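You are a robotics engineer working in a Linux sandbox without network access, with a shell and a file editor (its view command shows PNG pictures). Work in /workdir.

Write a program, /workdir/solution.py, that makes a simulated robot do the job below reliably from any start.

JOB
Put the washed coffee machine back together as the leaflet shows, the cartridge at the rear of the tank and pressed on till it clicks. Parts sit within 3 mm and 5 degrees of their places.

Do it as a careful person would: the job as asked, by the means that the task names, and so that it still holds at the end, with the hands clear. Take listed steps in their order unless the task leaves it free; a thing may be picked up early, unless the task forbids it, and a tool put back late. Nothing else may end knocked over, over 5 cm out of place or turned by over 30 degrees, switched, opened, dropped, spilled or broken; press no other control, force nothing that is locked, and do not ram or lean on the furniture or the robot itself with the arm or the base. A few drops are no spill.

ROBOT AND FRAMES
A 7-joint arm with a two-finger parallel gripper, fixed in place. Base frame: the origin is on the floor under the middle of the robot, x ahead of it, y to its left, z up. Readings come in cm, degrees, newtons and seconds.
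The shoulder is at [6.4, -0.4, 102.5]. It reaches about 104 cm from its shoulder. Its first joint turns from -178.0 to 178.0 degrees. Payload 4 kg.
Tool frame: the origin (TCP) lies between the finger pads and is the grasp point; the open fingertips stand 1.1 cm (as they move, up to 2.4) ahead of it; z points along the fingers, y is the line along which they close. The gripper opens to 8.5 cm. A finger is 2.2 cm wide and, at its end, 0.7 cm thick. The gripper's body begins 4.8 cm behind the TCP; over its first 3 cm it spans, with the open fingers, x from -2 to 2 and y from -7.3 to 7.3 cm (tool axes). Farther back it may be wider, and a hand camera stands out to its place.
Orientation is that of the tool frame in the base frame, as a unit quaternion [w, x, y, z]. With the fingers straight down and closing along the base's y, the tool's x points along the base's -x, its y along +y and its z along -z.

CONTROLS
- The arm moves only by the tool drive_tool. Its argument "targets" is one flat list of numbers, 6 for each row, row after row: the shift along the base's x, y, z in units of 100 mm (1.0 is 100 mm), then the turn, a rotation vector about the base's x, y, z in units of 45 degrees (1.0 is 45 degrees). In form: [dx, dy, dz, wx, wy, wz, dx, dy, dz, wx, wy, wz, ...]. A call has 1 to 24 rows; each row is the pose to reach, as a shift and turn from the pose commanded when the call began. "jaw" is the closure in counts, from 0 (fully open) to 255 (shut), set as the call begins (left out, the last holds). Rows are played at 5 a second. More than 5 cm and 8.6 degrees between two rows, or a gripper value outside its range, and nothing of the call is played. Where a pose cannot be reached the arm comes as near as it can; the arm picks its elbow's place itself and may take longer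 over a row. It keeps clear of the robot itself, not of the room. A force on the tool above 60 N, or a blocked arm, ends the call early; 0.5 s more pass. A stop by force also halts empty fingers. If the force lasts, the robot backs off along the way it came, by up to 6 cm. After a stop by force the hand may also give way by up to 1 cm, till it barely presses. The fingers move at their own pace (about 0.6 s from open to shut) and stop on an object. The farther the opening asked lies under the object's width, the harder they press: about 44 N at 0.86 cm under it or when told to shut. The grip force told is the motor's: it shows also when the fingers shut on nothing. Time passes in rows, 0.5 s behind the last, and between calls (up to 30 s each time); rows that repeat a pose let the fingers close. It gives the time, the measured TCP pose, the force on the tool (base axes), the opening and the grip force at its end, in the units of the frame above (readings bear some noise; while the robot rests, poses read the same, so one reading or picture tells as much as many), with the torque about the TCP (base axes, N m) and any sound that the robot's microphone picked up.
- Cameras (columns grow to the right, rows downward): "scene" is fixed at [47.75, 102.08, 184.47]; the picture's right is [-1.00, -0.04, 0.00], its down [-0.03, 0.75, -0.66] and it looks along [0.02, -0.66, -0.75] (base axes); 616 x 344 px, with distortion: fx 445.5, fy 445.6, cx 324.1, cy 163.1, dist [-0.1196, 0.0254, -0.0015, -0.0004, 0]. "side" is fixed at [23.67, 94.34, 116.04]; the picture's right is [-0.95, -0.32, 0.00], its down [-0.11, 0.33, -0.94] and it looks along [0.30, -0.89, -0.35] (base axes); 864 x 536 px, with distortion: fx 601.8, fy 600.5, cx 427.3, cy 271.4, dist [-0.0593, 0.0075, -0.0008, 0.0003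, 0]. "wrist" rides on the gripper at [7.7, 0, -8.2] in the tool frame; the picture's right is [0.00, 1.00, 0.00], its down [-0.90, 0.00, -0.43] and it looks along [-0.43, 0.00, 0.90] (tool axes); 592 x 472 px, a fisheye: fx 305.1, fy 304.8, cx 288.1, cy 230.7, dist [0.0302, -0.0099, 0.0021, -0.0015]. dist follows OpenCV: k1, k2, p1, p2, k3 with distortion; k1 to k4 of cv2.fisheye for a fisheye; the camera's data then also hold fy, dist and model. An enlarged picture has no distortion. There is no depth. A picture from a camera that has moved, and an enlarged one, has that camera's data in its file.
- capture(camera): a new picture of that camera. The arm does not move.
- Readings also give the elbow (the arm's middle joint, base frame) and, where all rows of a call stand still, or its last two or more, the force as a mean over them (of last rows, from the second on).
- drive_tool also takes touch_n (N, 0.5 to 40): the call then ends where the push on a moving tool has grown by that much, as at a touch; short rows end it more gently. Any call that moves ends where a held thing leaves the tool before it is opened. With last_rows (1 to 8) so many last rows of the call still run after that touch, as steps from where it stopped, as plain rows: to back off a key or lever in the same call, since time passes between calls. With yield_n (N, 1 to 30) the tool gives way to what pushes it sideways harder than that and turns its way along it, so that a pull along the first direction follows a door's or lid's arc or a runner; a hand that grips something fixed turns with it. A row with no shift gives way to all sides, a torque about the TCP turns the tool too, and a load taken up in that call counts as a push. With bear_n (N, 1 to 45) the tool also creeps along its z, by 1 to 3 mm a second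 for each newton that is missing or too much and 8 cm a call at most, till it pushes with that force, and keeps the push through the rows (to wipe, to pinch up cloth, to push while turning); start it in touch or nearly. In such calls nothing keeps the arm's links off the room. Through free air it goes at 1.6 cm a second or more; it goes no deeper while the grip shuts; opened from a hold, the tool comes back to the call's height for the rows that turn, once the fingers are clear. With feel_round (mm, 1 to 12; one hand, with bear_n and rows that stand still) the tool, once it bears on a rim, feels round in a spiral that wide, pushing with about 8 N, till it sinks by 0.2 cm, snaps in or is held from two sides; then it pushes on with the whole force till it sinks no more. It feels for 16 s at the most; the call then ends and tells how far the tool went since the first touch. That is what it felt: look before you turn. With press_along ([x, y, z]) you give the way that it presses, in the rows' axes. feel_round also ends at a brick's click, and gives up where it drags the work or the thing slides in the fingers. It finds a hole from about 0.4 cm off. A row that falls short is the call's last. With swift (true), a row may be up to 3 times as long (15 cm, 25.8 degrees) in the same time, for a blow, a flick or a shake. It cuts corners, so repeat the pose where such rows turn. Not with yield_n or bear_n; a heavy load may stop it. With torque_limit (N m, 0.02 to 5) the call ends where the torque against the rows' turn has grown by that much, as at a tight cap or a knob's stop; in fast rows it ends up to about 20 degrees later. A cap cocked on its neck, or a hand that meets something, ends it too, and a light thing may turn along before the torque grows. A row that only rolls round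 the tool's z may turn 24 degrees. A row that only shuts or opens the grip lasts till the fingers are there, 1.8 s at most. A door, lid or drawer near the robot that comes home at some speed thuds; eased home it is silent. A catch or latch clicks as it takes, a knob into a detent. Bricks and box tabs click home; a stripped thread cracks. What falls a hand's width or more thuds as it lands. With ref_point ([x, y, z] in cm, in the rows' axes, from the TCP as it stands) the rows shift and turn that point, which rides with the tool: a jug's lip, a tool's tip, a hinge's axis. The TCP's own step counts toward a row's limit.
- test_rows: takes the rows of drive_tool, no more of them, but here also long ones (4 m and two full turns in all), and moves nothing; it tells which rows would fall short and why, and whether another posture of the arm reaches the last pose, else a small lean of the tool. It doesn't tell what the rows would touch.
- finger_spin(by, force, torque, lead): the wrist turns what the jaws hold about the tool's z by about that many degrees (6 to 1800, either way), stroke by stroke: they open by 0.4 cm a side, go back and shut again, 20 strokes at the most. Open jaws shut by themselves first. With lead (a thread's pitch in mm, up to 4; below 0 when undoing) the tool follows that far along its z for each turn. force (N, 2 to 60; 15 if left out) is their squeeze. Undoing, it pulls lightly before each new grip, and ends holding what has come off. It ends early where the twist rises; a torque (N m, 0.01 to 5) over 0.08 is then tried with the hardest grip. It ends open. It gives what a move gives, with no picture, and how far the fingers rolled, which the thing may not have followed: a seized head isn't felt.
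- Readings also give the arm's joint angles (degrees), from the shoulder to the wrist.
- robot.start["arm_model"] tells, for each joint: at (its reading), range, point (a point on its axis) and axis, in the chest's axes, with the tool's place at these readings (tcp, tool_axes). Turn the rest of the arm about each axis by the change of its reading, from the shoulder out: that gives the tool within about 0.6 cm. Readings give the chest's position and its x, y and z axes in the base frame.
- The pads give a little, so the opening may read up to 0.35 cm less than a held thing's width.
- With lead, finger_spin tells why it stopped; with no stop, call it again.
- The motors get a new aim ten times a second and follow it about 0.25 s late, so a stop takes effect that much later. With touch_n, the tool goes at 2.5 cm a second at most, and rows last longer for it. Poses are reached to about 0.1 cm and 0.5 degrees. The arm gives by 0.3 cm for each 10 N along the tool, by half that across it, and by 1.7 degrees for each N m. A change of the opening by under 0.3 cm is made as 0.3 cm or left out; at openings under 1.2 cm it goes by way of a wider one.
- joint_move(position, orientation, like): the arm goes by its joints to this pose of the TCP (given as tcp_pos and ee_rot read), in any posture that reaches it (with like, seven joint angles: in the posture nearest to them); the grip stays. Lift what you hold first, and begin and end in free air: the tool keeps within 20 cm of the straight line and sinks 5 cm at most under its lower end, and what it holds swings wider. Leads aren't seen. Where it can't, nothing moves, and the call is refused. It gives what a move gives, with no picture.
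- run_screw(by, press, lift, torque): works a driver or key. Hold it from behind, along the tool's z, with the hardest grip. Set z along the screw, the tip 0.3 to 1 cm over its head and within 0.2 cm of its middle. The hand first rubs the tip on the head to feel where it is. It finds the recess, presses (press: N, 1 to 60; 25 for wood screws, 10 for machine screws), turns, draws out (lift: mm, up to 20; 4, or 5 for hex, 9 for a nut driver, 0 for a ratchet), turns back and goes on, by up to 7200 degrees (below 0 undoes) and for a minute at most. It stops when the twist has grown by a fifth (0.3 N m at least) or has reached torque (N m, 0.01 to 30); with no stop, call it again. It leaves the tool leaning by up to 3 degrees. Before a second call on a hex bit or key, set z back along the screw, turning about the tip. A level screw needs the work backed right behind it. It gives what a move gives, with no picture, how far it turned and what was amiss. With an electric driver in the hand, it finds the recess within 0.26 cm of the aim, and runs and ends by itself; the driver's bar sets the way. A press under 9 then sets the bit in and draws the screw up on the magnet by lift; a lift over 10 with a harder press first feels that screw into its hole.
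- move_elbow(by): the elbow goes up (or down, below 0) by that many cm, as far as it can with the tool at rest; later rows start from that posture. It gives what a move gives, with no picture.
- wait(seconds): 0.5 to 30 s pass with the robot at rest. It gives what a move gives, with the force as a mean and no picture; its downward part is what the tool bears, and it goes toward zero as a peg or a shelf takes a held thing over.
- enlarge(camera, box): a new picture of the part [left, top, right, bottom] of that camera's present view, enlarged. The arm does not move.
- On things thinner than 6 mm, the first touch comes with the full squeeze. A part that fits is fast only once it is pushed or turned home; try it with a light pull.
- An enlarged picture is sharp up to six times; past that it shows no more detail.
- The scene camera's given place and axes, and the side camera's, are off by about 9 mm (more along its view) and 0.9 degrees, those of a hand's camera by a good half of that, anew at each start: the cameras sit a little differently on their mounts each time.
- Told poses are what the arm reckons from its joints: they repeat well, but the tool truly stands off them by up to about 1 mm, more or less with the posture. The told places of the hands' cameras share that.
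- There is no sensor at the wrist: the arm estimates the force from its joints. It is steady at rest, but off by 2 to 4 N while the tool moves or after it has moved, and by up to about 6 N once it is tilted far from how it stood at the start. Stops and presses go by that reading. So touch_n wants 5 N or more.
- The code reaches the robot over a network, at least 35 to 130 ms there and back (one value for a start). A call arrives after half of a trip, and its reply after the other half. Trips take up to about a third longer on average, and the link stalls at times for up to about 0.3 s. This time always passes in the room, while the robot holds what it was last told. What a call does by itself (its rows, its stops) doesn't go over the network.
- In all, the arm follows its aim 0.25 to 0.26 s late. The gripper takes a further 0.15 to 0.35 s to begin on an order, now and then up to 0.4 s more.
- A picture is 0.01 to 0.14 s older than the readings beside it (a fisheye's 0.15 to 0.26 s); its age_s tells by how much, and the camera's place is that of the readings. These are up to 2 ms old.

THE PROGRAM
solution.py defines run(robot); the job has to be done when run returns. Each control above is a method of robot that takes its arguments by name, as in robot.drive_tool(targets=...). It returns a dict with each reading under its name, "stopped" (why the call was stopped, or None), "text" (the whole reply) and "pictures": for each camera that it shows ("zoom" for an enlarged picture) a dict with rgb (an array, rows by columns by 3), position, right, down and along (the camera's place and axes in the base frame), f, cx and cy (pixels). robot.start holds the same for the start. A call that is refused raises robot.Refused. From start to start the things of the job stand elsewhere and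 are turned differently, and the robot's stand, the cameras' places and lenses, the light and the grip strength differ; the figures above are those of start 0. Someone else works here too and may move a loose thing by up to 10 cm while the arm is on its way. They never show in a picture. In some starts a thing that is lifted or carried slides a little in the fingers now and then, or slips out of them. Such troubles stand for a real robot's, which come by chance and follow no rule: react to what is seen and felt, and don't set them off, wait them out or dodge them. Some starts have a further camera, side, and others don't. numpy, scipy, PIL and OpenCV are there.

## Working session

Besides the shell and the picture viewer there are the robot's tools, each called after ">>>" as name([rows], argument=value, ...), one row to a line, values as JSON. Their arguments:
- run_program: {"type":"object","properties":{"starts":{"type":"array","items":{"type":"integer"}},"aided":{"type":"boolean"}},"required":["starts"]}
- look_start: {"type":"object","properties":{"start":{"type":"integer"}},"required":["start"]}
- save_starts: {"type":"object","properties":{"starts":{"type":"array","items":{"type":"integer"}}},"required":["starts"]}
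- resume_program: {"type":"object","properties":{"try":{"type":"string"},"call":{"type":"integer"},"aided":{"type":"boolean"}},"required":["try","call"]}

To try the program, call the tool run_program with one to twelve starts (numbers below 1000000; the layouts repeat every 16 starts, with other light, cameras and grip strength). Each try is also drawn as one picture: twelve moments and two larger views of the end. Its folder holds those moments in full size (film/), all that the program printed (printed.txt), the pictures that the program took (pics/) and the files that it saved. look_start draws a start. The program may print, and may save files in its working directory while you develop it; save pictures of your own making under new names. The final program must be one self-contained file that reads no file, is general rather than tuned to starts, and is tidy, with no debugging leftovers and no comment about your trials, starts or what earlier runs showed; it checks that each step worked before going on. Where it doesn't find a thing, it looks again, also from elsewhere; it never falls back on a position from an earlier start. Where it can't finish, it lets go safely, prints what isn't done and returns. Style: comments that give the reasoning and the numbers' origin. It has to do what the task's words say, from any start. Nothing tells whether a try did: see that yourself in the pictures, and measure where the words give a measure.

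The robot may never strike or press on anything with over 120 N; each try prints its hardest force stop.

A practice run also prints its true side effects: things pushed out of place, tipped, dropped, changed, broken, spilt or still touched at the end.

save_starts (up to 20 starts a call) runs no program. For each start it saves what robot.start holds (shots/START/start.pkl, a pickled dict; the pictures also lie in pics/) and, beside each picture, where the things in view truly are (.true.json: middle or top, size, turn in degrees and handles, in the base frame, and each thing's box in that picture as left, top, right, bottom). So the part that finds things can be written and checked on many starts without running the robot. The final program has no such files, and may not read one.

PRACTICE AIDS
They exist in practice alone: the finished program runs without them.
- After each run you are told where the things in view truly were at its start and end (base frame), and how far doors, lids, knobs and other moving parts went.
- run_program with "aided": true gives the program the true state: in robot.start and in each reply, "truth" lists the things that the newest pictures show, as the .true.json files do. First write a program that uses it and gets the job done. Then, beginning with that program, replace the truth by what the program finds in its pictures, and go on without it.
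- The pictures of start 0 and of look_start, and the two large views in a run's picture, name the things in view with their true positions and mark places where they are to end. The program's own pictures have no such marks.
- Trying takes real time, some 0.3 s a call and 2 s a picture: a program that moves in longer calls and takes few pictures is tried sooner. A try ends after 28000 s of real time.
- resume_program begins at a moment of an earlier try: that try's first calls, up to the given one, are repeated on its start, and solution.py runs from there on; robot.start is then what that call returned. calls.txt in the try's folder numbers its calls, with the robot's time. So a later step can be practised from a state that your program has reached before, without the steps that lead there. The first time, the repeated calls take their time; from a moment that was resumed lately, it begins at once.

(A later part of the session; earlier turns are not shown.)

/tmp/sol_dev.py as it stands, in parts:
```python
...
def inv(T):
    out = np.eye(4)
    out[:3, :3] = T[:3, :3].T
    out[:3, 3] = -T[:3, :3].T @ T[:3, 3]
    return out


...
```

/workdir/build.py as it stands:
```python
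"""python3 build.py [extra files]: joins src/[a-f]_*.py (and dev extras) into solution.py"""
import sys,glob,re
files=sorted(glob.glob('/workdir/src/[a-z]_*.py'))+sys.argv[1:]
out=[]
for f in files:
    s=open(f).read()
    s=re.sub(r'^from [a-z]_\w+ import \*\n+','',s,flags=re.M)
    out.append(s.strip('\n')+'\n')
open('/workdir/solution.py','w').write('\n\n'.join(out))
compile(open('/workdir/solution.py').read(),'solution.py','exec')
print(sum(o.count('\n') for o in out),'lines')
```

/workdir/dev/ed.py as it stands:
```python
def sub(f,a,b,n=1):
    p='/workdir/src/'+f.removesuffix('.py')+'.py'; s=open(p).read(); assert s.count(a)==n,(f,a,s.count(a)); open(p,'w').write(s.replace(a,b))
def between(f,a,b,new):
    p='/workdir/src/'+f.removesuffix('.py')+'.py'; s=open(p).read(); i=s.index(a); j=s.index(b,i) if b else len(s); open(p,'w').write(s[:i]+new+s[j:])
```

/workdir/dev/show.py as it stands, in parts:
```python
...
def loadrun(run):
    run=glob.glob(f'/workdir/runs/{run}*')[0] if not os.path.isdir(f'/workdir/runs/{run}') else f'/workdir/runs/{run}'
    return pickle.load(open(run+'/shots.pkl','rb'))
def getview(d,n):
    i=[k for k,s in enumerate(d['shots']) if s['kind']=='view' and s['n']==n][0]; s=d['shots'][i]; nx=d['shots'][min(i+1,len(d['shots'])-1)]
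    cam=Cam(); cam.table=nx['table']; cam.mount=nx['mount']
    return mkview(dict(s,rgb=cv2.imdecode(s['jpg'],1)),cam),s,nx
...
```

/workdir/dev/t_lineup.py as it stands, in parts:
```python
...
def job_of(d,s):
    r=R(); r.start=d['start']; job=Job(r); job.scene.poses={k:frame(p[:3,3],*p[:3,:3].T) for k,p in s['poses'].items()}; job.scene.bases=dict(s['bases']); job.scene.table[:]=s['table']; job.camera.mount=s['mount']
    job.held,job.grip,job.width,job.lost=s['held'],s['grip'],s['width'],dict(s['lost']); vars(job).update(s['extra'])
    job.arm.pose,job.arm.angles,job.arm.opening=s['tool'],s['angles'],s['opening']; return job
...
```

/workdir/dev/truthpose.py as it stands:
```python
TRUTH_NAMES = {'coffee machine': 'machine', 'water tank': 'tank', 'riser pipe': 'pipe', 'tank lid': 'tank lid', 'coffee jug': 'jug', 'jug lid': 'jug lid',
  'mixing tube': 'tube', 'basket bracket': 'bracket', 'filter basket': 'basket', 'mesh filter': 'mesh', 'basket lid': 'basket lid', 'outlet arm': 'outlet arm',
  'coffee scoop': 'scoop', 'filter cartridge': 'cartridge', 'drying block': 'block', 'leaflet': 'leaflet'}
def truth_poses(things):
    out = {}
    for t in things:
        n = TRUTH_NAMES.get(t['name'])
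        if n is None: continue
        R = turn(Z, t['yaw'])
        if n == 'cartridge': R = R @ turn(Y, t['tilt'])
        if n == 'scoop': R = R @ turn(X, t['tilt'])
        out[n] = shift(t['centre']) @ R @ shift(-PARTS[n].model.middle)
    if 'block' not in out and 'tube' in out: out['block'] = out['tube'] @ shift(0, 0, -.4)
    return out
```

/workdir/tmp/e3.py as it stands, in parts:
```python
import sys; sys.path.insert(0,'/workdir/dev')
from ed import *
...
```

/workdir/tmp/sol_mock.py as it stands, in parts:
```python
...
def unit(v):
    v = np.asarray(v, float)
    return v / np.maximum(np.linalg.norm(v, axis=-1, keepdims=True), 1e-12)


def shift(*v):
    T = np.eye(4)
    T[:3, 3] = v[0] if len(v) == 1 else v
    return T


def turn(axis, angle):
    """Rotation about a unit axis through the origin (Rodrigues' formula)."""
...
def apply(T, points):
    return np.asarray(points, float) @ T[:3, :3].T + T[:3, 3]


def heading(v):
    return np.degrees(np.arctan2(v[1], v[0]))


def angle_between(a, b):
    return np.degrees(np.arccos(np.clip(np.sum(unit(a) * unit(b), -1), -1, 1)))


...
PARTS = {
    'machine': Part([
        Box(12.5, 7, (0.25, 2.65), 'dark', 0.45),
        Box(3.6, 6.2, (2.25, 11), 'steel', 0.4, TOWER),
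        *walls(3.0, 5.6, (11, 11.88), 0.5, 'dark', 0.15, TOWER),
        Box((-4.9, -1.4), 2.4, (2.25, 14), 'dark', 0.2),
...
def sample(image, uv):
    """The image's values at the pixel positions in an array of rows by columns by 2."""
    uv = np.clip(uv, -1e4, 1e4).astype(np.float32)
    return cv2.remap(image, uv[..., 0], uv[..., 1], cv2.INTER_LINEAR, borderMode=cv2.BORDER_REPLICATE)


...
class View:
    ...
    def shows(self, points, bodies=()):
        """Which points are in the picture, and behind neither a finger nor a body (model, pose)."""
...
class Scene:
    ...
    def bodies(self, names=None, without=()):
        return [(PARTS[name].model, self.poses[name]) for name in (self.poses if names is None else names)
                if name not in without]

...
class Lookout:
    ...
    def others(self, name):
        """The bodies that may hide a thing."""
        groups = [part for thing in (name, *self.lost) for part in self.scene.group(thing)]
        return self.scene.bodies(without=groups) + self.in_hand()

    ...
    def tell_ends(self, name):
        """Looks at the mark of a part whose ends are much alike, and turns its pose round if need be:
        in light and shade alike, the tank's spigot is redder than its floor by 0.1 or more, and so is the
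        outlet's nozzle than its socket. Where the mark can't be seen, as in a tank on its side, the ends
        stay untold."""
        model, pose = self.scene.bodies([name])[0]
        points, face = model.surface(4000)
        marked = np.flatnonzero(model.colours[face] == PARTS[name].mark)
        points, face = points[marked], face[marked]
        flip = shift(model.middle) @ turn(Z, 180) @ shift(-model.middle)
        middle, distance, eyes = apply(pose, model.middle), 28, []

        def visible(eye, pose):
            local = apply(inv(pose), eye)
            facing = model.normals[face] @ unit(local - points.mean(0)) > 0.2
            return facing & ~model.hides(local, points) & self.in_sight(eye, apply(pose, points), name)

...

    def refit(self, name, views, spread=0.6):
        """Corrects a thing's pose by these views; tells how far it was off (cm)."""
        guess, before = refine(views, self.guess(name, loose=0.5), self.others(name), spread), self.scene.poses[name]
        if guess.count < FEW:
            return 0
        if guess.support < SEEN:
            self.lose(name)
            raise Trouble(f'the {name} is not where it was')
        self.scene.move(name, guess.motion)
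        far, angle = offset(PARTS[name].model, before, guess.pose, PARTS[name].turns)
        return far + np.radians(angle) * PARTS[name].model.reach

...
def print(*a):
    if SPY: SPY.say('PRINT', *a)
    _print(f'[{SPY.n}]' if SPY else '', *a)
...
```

```bash
cd /workdir; cat > tmp/e4.py <<'E'
import sys; sys.path.insert(0,'/workdir/dev')
from ed import *
sub('g_look','''    def refit(self, name, views, spread=0.6):
''','''    def tell_mouth(self):
        """Looks at the tank, on its side, from both ends, and turns its pose round if need be. Seen from
        the floor's end, that is redder than the middle and the mouth behind it lighter, by 0.15 or more
        together; from the mouth's end the same comes to 0.09 at the most."""
        model, pose = self.scene.bodies(['tank'])[0]
        patch = np.array([*itertools.product(np.linspace(-2.2, 2.2, 7), np.linspace(-4.5, 4.5, 13), [0])])
        middle, backwards = apply(pose, model.middle), 0
        for end in (1, -1):
            view = self.look_from(middle, 28, model.reach + 2,
                                  lambda poses, sights: angle_between(sights, -0.85 * end * pose[:3, 2] - Z) / 5)
            self.refit('tank', [view])
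            spots = apply(self.scene.poses['tank'], model.middle + [patch + 5 * end * Z, 0.3 * patch, patch - 5 * end * Z])
            pixels = [view.pixels(points[view.shows(points, self.others('tank'))]) for points in spots]
            # From less than 10 cm beyond its middle, an end is seen too nearly edge-on.
            if min(map(len, pixels)) > 20 and end * (view.pose[:3, 3] - middle) @ pose[:3, 2] > 10:
                near, centre, far = (np.median(sample(view.tone, uv[None])[0], 0) for uv in pixels)
                backwards += end * ((near - centre)[1] + (far - centre)[0] - 0.12)
        if backwards > 0:
            self.scene.poses['tank'] = self.scene.poses['tank'] @ shift(2 * model.middle) @ turn(X, 180)

    def refit(self, name, views, spread=0.6):
''')
sub('g_look','''        outlet's nozzle than its socket. Where the mark can't be seen, as in a tank on its side, the ends
        stay untold."""
        model, pose = self.scene.bodies([name])[0]
''','''        outlet's nozzle than its socket. Where the mark can't be seen, as in a tank on its side, the ends
        stay untold."""
        model, pose = self.scene.bodies([name])[0]
        if name == 'tank' and abs(pose[2, 2]) < 0.3:
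            return self.tell_mouth()
''')
E
python3 tmp/e4.py; python3 build.py; cd dev; cat > t_mouth2.py <<'E'
from t_lineup import *
np.set_printoptions(suppress=True,precision=3,linewidth=200)
model=PARTS['tank'].model; print(model.middle); flip=shift(2*model.middle)@turn(X,180)
for run in ('037_start1160','037_start1162','037_start1165'):
    d=loadrun(run); L=open(f'/workdir/runs/{run}/printed.txt').read()
    takes=[(int(a),float(b),float(c)) for a,b,c in re.findall(r'\[(\d+)\] TAKE tilt 90 believed mouth (-?\d+), true (-?\d+)',L)]
    for n,b,t in takes:
        st=[s for s in d['shots'] if s['kind']=='state' and s['n']==n and s['what']=='take'][0]
        ns=[s['n'] for s in d['shots'] if s['kind']=='view' and n-5<=s['n']<=n+9]
        job=job_of(d,st); views=[getview(d,k)[0] for k in ns]; before=job.scene.poses['tank'].copy(); used=[]
        def look_from(middle,distance,radius,cost):
            s=np.array([unit(middle-v.pose[:3,3]) for v in views]); v=views[np.argmin(cost(None,s))]; used.append(round(apply(inv(before),v.pose[:3,3])[2]-5)); return v
        job.look_from=look_from
        try: job.tell_ends('tank')
        except Trouble as e: print('trouble',e)
        after=job.scene.poses['tank']
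        print(run[-4:],n,'believed',b,'true',t,'after %.0f'%heading(after[:3,2]),used,'moved',apply(after,model.middle)-apply(before,model.middle))
E
python3 t_mouth2.py
```

```text
2654 lines
[0. 0. 5.]
1160 72 believed 86.0 true -92.0 after -94 [10, -17] moved [-0.01   0.001 -0.   ]
1160 101 believed 130.0 true -47.0 after -50 [21, -17] moved [ 0.006 -0.029 -0.   ]
1160 118 believed 127.0 true -47.0 after -53 [15, 3] moved [-0.03   0.006 -0.   ]
1160 156 believed 116.0 true -47.0 after -64 [22, -9] moved [-0.009 -0.042 -0.   ]
1160 190 believed 106.0 true -47.0 after -74 [21, -10] moved [-0.028 -0.016 -0.   ]
1160 219 believed 120.0 true -32.0 after -60 [22, -9] moved [-0.013 -0.05  -0.   ]
1160 256 believed 109.0 true -32.0 after -71 [21, -15] moved [-0.019 -0.012 -0.   ]
1160 278 believed -152.0 true 73.0 after -152 [4, -5] moved [ 0.02  -0.019 -0.   ]
1160 315 believed -144.0 true 73.0 after -143 [6, -6] moved [-0.031  0.034 -0.   ]
1160 350 believed -135.0 true 73.0 after 45 [15, -3] moved [ 0.069 -0.089 -0.   ]
1160 388 believed -33.0 true -17.0 after -34 [6, -19] moved [ 0.019  0.036 -0.   ]
1160 420 believed -71.0 true 148.0 after 109 [21, -21] moved [ 0.054  0.032 -0.   ]
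1160 455 believed -76.0 true 148.0 after 104 [21, -21] moved [ 0.021  0.01  -0.   ]
1160 489 believed -83.0 true 148.0 after 97 [22, -20] moved [ 0.027  0.019 -0.   ]
1160 519 believed 156.0 true 13.0 after -24 [22, -2] moved [-0.011 -0.081 -0.   ]
1162 74 believed -65.0 true 115.0 after 115 [18, -20] moved [ 0.04  -0.084 -0.   ]
1162 107 believed -58.0 true 115.0 after 123 [17, -18] moved [ 0.009  0.004 -0.   ]
1162 148 believed -53.0 true 115.0 after 127 [16, -19] moved [ 0.005  0.007 -0.   ]
1162 181 believed -48.0 true 115.0 after 132 [15, -19] moved [ 0.042 -0.045 -0.   ]
1162 214 believed -44.0 true 115.0 after 136 [14, -20] moved [ 0.025 -0.03  -0.   ]
1162 238 believed 132.0 true -65.0 after 132 [3, -9] moved [ 0.024 -0.024 -0.   ]
1162 272 believed 119.0 true -65.0 after -61 [18, -17] moved [ 0.054  0.02  -0.   ]
1162 306 believed 108.0 true -65.0 after -72 [20, -14] moved [-0.01  -0.023 -0.   ]
1162 324 believed 112.0 true -65.0 after 111 [21, -4] moved [-0.135  0.068 -0.   ]
1162 361 believed 121.0 true -65.0 after -59 [20, -4] moved [ 0.055  0.02  -0.   ]
1165 74 believed -101.0 true 78.0 after 79 [19, -15] moved [ 0.024  0.03  -0.   ]
1165 109 believed -108.0 true 78.0 after 72 [19, -4] moved [-0.064  0.034 -0.   ]
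1165 142 believed -113.0 true 78.0 after 67 [18, -4] moved [ 0.06  -0.059 -0.   ]
1165 175 believed 60.0 true 78.0 after 60 [-1, -17] moved [ 0.125 -0.051 -0.   ]
1165 204 believed -55.0 true 153.0 after 125 [16, -21] moved [-0.067  0.019 -0.   ]
1165 236 believed 146.0 true -12.0 after -34 [20, -10] moved [-0.002 -0.016 -0.   ]
1165 271 believed 136.0 true -12.0 after -44 [19, -8] moved [ 0.028  0.028 -0.   ]
1165 304 believed 126.0 true -12.0 after -54 [18, -12] moved [-0.038 -0.049 -0.   ]
1165 337 believed 116.0 true -12.0 after -64 [16, -15] moved [ 0.033  0.007 -0.   ]
1165 370 believed 109.0 true -12.0 after -71 [14, -7] moved [ 0.196  0.105 -0.   ]
1165 403 believed 118.0 true -12.0 after 118 [19, -4] moved [ 0.087 -0.052 -0.   ]
```

```bash
cd /workdir; cp solution.py tmp/sol_038.py; python3 build.py dev/truthpose.py dev/spy.py dev/tumbler.py; python3 -c "import solution"
```

```text
2831 lines
```

>>> run_program(starts=[1160,1162,1165,1166,1167], aided=true)

```text
start 1160: the program ran to its end; ended at 282 s after 143 calls; force stops 0; side effects: none; picture: runs/038_start1160/film.png
truly, at the start (base frame, cm): coffee machine middle [61.1, 0.8, 82.5], turned -74.0 degrees; water tank middle [59.5, 23.9, 79.0], turned -176.0 degrees; riser pipe middle [44.8, 22.8, 80.2], turned -85.0 degrees; tank lid middle [75.7, 34.5, 75.2], turned -146.0 degrees; coffee jug middle [65.9, -22.5, 78.0], turned -94.0 degrees; jug lid middle [66.0, -35.0, 75.1], turned -90.0 degrees; mixing tube middle [45.4, 15.9, 78.6], turned -85.0 degrees; basket bracket middle [42.3, -3.2, 75.4], turned -91.0 degrees; filter basket middle [38.8, -26.5, 77.0], turned 29.0 degrees; mesh filter middle [61.4, -49.7, 76.3], turned 155.0 degrees; basket lid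 middle [53.1, -37.1, 75.8], turned -68.0 degrees; outlet arm middle [51.2, 44.0, 75.2], turned 120.0 degrees; coffee scoop middle [38.9, 39.9, 74.9], turned 151.0 degrees; filter cartridge middle [40.4, 33.2, 75.3], turned -104.0 degrees; drying block middle [45.4, 15.9, 75.6], turned -85.0 degrees
truly, at the end (base frame, cm): coffee machine middle [61.1, 0.8, 82.5], turned -74.0 degrees; water tank middle [58.8, 9.0, 90.0], turned -74.0 degrees; riser pipe middle [44.8, 22.8, 80.2], turned -85.0 degrees; tank lid middle [75.7, 34.5, 75.2], turned -146.0 degrees; coffee jug middle [65.9, -22.5, 78.0], turned -94.0 degrees; jug lid middle [66.0, -35.0, 75.1], turned -90.0 degrees; mixing tube middle [45.4, 15.9, 78.6], turned -85.0 degrees; basket bracket middle [42.3, -3.2, 75.4], turned -91.0 degrees; filter basket middle [38.8, -26.5, 77.0], turned 29.0 degrees; mesh filter middle [61.4, -49.7, 76.3], turned 155.0 degrees; basket lid middle [53.1, -37.1, 75.8], turned -68.0 degrees; outlet arm middle [51.2, 44.0, 75.2], turned 120.0 degrees; coffee scoop middle [38.9, 39.9, 74.9], turned 151.0 degrees; filter cartridge middle [40.4, 33.2, 75.3], turned -104.0 degrees; drying block middle [45.4, 15.9, 75.6], turned -85.0 degrees
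truly, parts that move: microwave start button slides from 0 (shut) to 2 (open) mm: -0 at the start, -0 to -0 on the way, -0 at the end
[50] TUMBLE mouth -92, away from robot is 8
[74] TAKE tilt 90 believed mouth 85, true -92
[109] TAKE tilt 0 believed mouth -95, true -92
[141] Stopping: dev stop.
[142] Not done: cartridge, pipe, tank lid, jug, jug lid, tube, bracket, basket, mesh, basket lid, scoop, outlet arm.
[143] tank: d[-0.12  0.02  0.01] yaw -0.1 tilt 0.0/0{'tank': True}
[143] calls 143 time 282.1 cpu 33

start 1162: the program ran to its end; ended at 267 s after 151 calls; force stops 0; side effects: none; picture: runs/038_start1162/film.png
truly, at the start (base frame, cm): coffee machine middle [59.4, -6.3, 82.5], turned -92.0 degrees; water tank middle [59.0, 15.4, 79.0], turned -98.0 degrees; riser pipe middle [42.6, 33.8, 80.2], turned -98.0 degrees; tank lid middle [72.1, 31.0, 75.2], turned 95.0 degrees; coffee jug middle [63.6, -32.6, 78.0], turned -172.0 degrees; jug lid middle [66.9, -45.8, 75.1], turned -67.0 degrees; mixing tube middle [41.7, 26.9, 78.6], turned -98.0 degrees; basket bracket middle [40.5, -17.8, 75.4], turned -147.0 degrees; filter basket middle [44.6, -32.5, 77.0], turned -70.0 degrees; mesh filter middle [42.3, 1.2, 76.3], turned -84.0 degrees; basket lid middle [52.9, -45.1, 75.8], turned -96.0 degrees; outlet arm middle [75.8, 15.7, 75.2], turned 81.0 degrees; coffee scoop middle [49.8, 13.2, 74.9], turned -3.0 degrees; filter cartridge middle [65.9, 40.6, 75.3], turned -52.0 degrees; drying block middle [41.7, 26.9, 75.6], turned -98.0 degrees
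truly, at the end (base frame, cm): coffee machine middle [59.4, -6.3, 82.5], turned -92.0 degrees; water tank middle [59.8, 2.2, 90.0], turned -92.0 degrees; riser pipe middle [42.6, 33.8, 80.2], turned -98.0 degrees; tank lid middle [72.1, 31.0, 75.2], turned 95.0 degrees; coffee jug middle [63.6, -32.6, 78.0], turned -172.0 degrees; jug lid middle [66.9, -45.8, 75.1], turned -67.0 degrees; mixing tube middle [41.7, 26.9, 78.6], turned -98.0 degrees; basket bracket middle [40.5, -17.8, 75.4], turned -147.0 degrees; filter basket middle [44.6, -32.5, 77.0], turned -70.0 degrees; mesh filter middle [42.3, 1.2, 76.3], turned -84.0 degrees; basket lid middle [52.9, -45.1, 75.8], turned -96.0 degrees; outlet arm middle [75.8, 15.7, 75.2], turned 81.0 degrees; coffee scoop middle [49.8, 13.2, 74.9], turned -3.0 degrees; filter cartridge middle [65.9, 40.6, 75.3], turned -52.0 degrees
truly, parts that move: microwave start button slides from 0 (shut) to 2 (open) mm: -0 at the start, -0 to -0 on the way, -0 at the end
[50] TUMBLE mouth 115, away from robot is 17
[74] TAKE tilt 90 believed mouth -65, true 115
[106] TAKE tilt 0 believed mouth -126, true 115
[149] Stopping: dev stop.
[150] Not done: cartridge, pipe, tank lid, jug, jug lid, tube, bracket, basket, mesh, basket lid, scoop, outlet arm.
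[151] tank: d[-0.07 -0.07  0.03] yaw 0.4 tilt 0.0/0{'tank': True}
[151] calls 151 time 267.0 cpu 31

start 1165: the program ran to its end; ended at 328 s after 168 calls; force stops 0; side effects: none; picture: runs/038_start1165/film.png
truly, at the start (base frame, cm): coffee machine middle [67.3, 0.5, 82.5], turned -91.0 degrees; water tank middle [66.3, 19.5, 79.0], turned -74.0 degrees; riser pipe middle [49.3, 29.8, 80.2], turned -81.0 degrees; tank lid middle [53.2, 3.8, 75.2], turned 150.0 degrees; coffee jug middle [79.6, -21.8, 78.0], turned 171.0 degrees; jug lid middle [76.7, -43.4, 75.1], turned 121.0 degrees; mixing tube middle [50.3, 22.9, 78.6], turned -81.0 degrees; basket bracket middle [52.4, -11.7, 75.4], turned -92.0 degrees; filter basket middle [52.9, -26.2, 77.0], turned -81.0 degrees; mesh filter middle [64.2, -22.4, 76.3], turned -95.0 degrees; basket lid middle [62.1, -42.0, 75.8], turned -143.0 degrees; outlet arm middle [78.1, 26.6, 75.2], turned 112.0 degrees; coffee scoop middle [79.3, 7.9, 74.9], turned -45.0 degrees; filter cartridge middle [60.4, 46.3, 75.3], turned -41.0 degrees; drying block middle [50.3, 22.9, 75.6], turned -81.0 degrees
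truly, at the end (base frame, cm): coffee machine middle [67.3, 0.5, 82.5], turned -91.0 degrees; water tank middle [67.4, 8.9, 90.0], turned -91.0 degrees; riser pipe middle [49.3, 29.8, 80.2], turned -81.0 degrees; tank lid middle [53.2, 3.8, 75.2], turned 150.0 degrees; coffee jug middle [79.6, -21.8, 78.0], turned 171.0 degrees; jug lid middle [76.7, -43.4, 75.1], turned 121.0 degrees; mixing tube middle [50.3, 22.9, 78.6], turned -81.0 degrees; basket bracket middle [52.4, -11.7, 75.4], turned -92.0 degrees; filter basket middle [52.9, -26.2, 77.0], turned -81.0 degrees; mesh filter middle [64.2, -22.4, 76.3], turned -95.0 degrees; basket lid middle [62.1, -42.0, 75.8], turned -143.0 degrees; outlet arm middle [78.1, 26.6, 75.2], turned 112.0 degrees; coffee scoop middle [79.3, 7.9, 74.9], turned -45.0 degrees; filter cartridge middle [60.4, 46.3, 75.3], turned -41.0 degrees; drying block middle [50.3, 22.9, 75.6], turned -81.0 degrees
truly, parts that move: microwave start button slides from 0 (shut) to 2 (open) mm: -0 at the start, -0 to -0 on the way, -0 at the end
[49] TUMBLE mouth 78, away from robot is 22
[74] TAKE tilt 90 believed mouth -102, true 78
[82] SLIDE believed mouth 79, true 78, spin 60 by [-2.6  1.5  0. ]
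[102] TAKE tilt 90 believed mouth -51, true 138
[136] TAKE tilt 0 believed mouth 13, true 138
[166] Stopping: dev stop.
[167] Not done: cartridge, pipe, tank lid, jug, jug lid, tube, bracket, basket, mesh, basket lid, scoop, outlet arm.
[168] tank: d[-0.11  0.03 -0.11] yaw 0.3 tilt 0.0/0{'tank': True}
[168] calls 168 time 328.3 cpu 35

start 1166: the program ran to its end; ended at 297 s after 163 calls; force stops 0; side effects: none; picture: runs/038_start1166/film.png
truly, at the start (base frame, cm): coffee machine middle [68.9, -3.2, 82.5], turned -88.0 degrees; water tank middle [71.7, 20.4, 79.0], turned 69.0 degrees; riser pipe middle [60.5, 30.1, 80.2], turned -93.0 degrees; tank lid middle [56.7, 43.1, 75.2], turned 159.0 degrees; coffee jug middle [77.4, -27.0, 78.0], turned 20.0 degrees; jug lid middle [79.6, -43.3, 75.1], turned -172.0 degrees; mixing tube middle [60.1, 23.1, 78.6], turned -93.0 degrees; basket bracket middle [52.6, -10.9, 75.4], turned -76.0 degrees; filter basket middle [50.3, -37.6, 77.0], turned -121.0 degrees; mesh filter middle [62.3, -24.7, 76.3], turned -82.0 degrees; basket lid middle [63.5, -45.7, 75.8], turned 175.0 degrees; outlet arm middle [80.1, 5.1, 75.2], turned -93.0 degrees; coffee scoop middle [47.8, 7.1, 74.9], turned 28.0 degrees; filter cartridge middle [48.5, 19.6, 75.3], turned -24.0 degrees
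truly, at the end (base frame, cm): coffee machine middle [68.9, -3.2, 82.5], turned -88.0 degrees; water tank middle [68.6, 5.4, 90.0], turned -88.0 degrees; riser pipe middle [60.5, 30.1, 80.2], turned -93.0 degrees; tank lid middle [56.7, 43.1, 75.2], turned 159.0 degrees; coffee jug middle [77.4, -27.0, 78.0], turned 20.0 degrees; jug lid middle [79.6, -43.3, 75.1], turned -172.0 degrees; mixing tube middle [60.1, 23.1, 78.6], turned -93.0 degrees; basket bracket middle [52.6, -10.9, 75.4], turned -76.0 degrees; filter basket middle [50.3, -37.6, 77.0], turned -121.0 degrees; mesh filter middle [62.3, -24.7, 76.3], turned -82.0 degrees; basket lid middle [63.5, -45.7, 75.8], turned 175.0 degrees; outlet arm middle [80.1, 5.1, 75.2], turned -93.0 degrees; coffee scoop middle [47.8, 7.1, 74.9], turned 28.0 degrees; filter cartridge middle [48.5, 19.6, 75.3], turned -24.0 degrees; drying block middle [60.1, 23.1, 75.6], turned -93.0 degrees
truly, parts that move: microwave start button slides from 0 (shut) to 2 (open) mm: -0 at the start, -0 to -0 on the way, -0 at the end
[50] TUMBLE mouth -73, away from robot is 25
[73] TAKE tilt 90 believed mouth 106, true -73
[86] Trying again: the tank is not where it was.
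[98] TAKE tilt 90 believed mouth 107, true -73
[130] TAKE tilt 0 believed mouth 12, true -73
[161] Stopping: dev stop.
[162] Not done: cartridge, pipe, tank lid, jug, jug lid, tube, bracket, basket, mesh, basket lid, scoop, outlet arm.
[163] tank: d[ 0.03 -0.12 -0.01] yaw -0.0 tilt 0.0/0{'tank': True}
[163] calls 163 time 297.3 cpu 35

start 1167: the program ran to its end; ended at 301 s after 170 calls; force stops 0; side effects: none; picture: runs/038_start1167/film.png
truly, at the start (base frame, cm): coffee machine middle [79.1, 17.0, 82.5], turned -1.0 degrees; water tank middle [65.7, 32.5, 79.0], turned -149.0 degrees; riser pipe middle [50.7, 38.3, 80.2], turned -95.0 degrees; tank lid middle [71.3, 50.3, 75.2], turned -40.0 degrees; coffee jug middle [70.8, -20.9, 78.0], turned -67.0 degrees; jug lid middle [74.4, -40.6, 75.1], turned -56.0 degrees; mixing tube middle [50.1, 31.3, 78.6], turned -95.0 degrees; basket bracket middle [65.5, -0.7, 75.4], turned 20.0 degrees; filter basket middle [43.8, -12.1, 77.0], turned 35.0 degrees; mesh filter middle [57.5, -15.0, 76.3], turned -103.0 degrees; basket lid middle [52.7, -38.3, 75.8], turned 56.0 degrees; outlet arm middle [53.5, 8.3, 75.2], turned -98.0 degrees; coffee scoop middle [40.4, 20.0, 74.9], turned -49.0 degrees; filter cartridge middle [56.1, 51.5, 75.3], turned 101.0 degrees; drying block middle [50.1, 31.3, 75.6], turned -95.0 degrees
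truly, at the end (base frame, cm): coffee machine middle [79.1, 17.0, 82.5], turned -1.0 degrees; water tank middle [70.6, 17.2, 90.0], turned -1.0 degrees; riser pipe middle [50.7, 38.3, 80.2], turned -95.0 degrees; tank lid middle [71.3, 50.3, 75.2], turned -40.0 degrees; coffee jug middle [70.8, -20.9, 78.0], turned -67.0 degrees; jug lid middle [74.4, -40.6, 75.1], turned -56.0 degrees; mixing tube middle [50.1, 31.3, 78.6], turned -95.0 degrees; basket bracket middle [65.5, -0.7, 75.4], turned 20.0 degrees; filter basket middle [43.8, -12.1, 77.0], turned 35.0 degrees; mesh filter middle [57.5, -15.0, 76.3], turned -103.0 degrees; basket lid middle [52.7, -38.3, 75.8], turned 56.0 degrees; outlet arm middle [53.5, 8.3, 75.2], turned -98.0 degrees; coffee scoop middle [40.4, 20.0, 74.9], turned -49.0 degrees; filter cartridge middle [56.1, 51.5, 75.3], turned 101.0 degrees; drying block middle [50.1, 31.3, 75.6], turned -95.0 degrees
truly, parts that move: microwave start button slides from 0 (shut) to 2 (open) mm: -0 at the start, -0 to -0 on the way, -0 at the end
[50] TUMBLE mouth 166, away from robot is 27
[76] TAKE tilt 90 believed mouth 166, true 166
[91] Trying again: the tank is not where it was.
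[103] TAKE tilt 90 believed mouth 166, true 166
[137] TAKE tilt 0 believed mouth 17, true 166
[168] Stopping: dev stop.
[169] Not done: cartridge, pipe, tank lid, jug, jug lid, tube, bracket, basket, mesh, basket lid, scoop, outlet arm.
[170] tank: d[-0.08 -0.01 -0.02] yaw -0.5 tilt 0.0/0{'tank': True}
[170] calls 170 time 300.4 cpu 33
```

```bash
cd /workdir; python3 build.py; python3 -c "import solution"; awk 'length>128' solution.py | wc -l; grep -n -i "SPY\|truth\|pickle\|open(\|start [0-9]\|trial" solution.py | head; cp solution.py tmp/sol_039.py; rm -rf tmp/src_039; cp -r src tmp/src_039; cat tmp/v035.txt | head -2
```

```text
2654 lines
0
2020|68.0 15.1 -95|68.7 23.6 90.0 -95|68.7 23.6 91.2|68.7 23.6 95.6 -95|67.4 8.2 80.6 -95|67.5 10.1 85.0|67.5 10.2 82.8|67.8 12.5 89.3 -95|67.5 10.2 90.2|67.5 10.2 90.0|67.5 10.2 94.5|68.2 16.9 97.0 -95|63.0 17.7 81.2 -95|71.9 23.3 89.8
2021|54.3 1.8 -91|54.4 10.2 90.0 -91|54.4 10.3 91.2|54.3 10.3 95.6 89|54.2 -5.1 80.6 -91|54.3 -3.1 85.0|54.3 -3.1 82.8|54.3 -0.8 89.3 -91|54.2 -3.1 90.2|54.3 -3.1 90.0|54.2 -3.1 94.5|54.3 3.6 97.0 -91|49.2 4.0 81.2 -93|57.6 10.2 89.7
```

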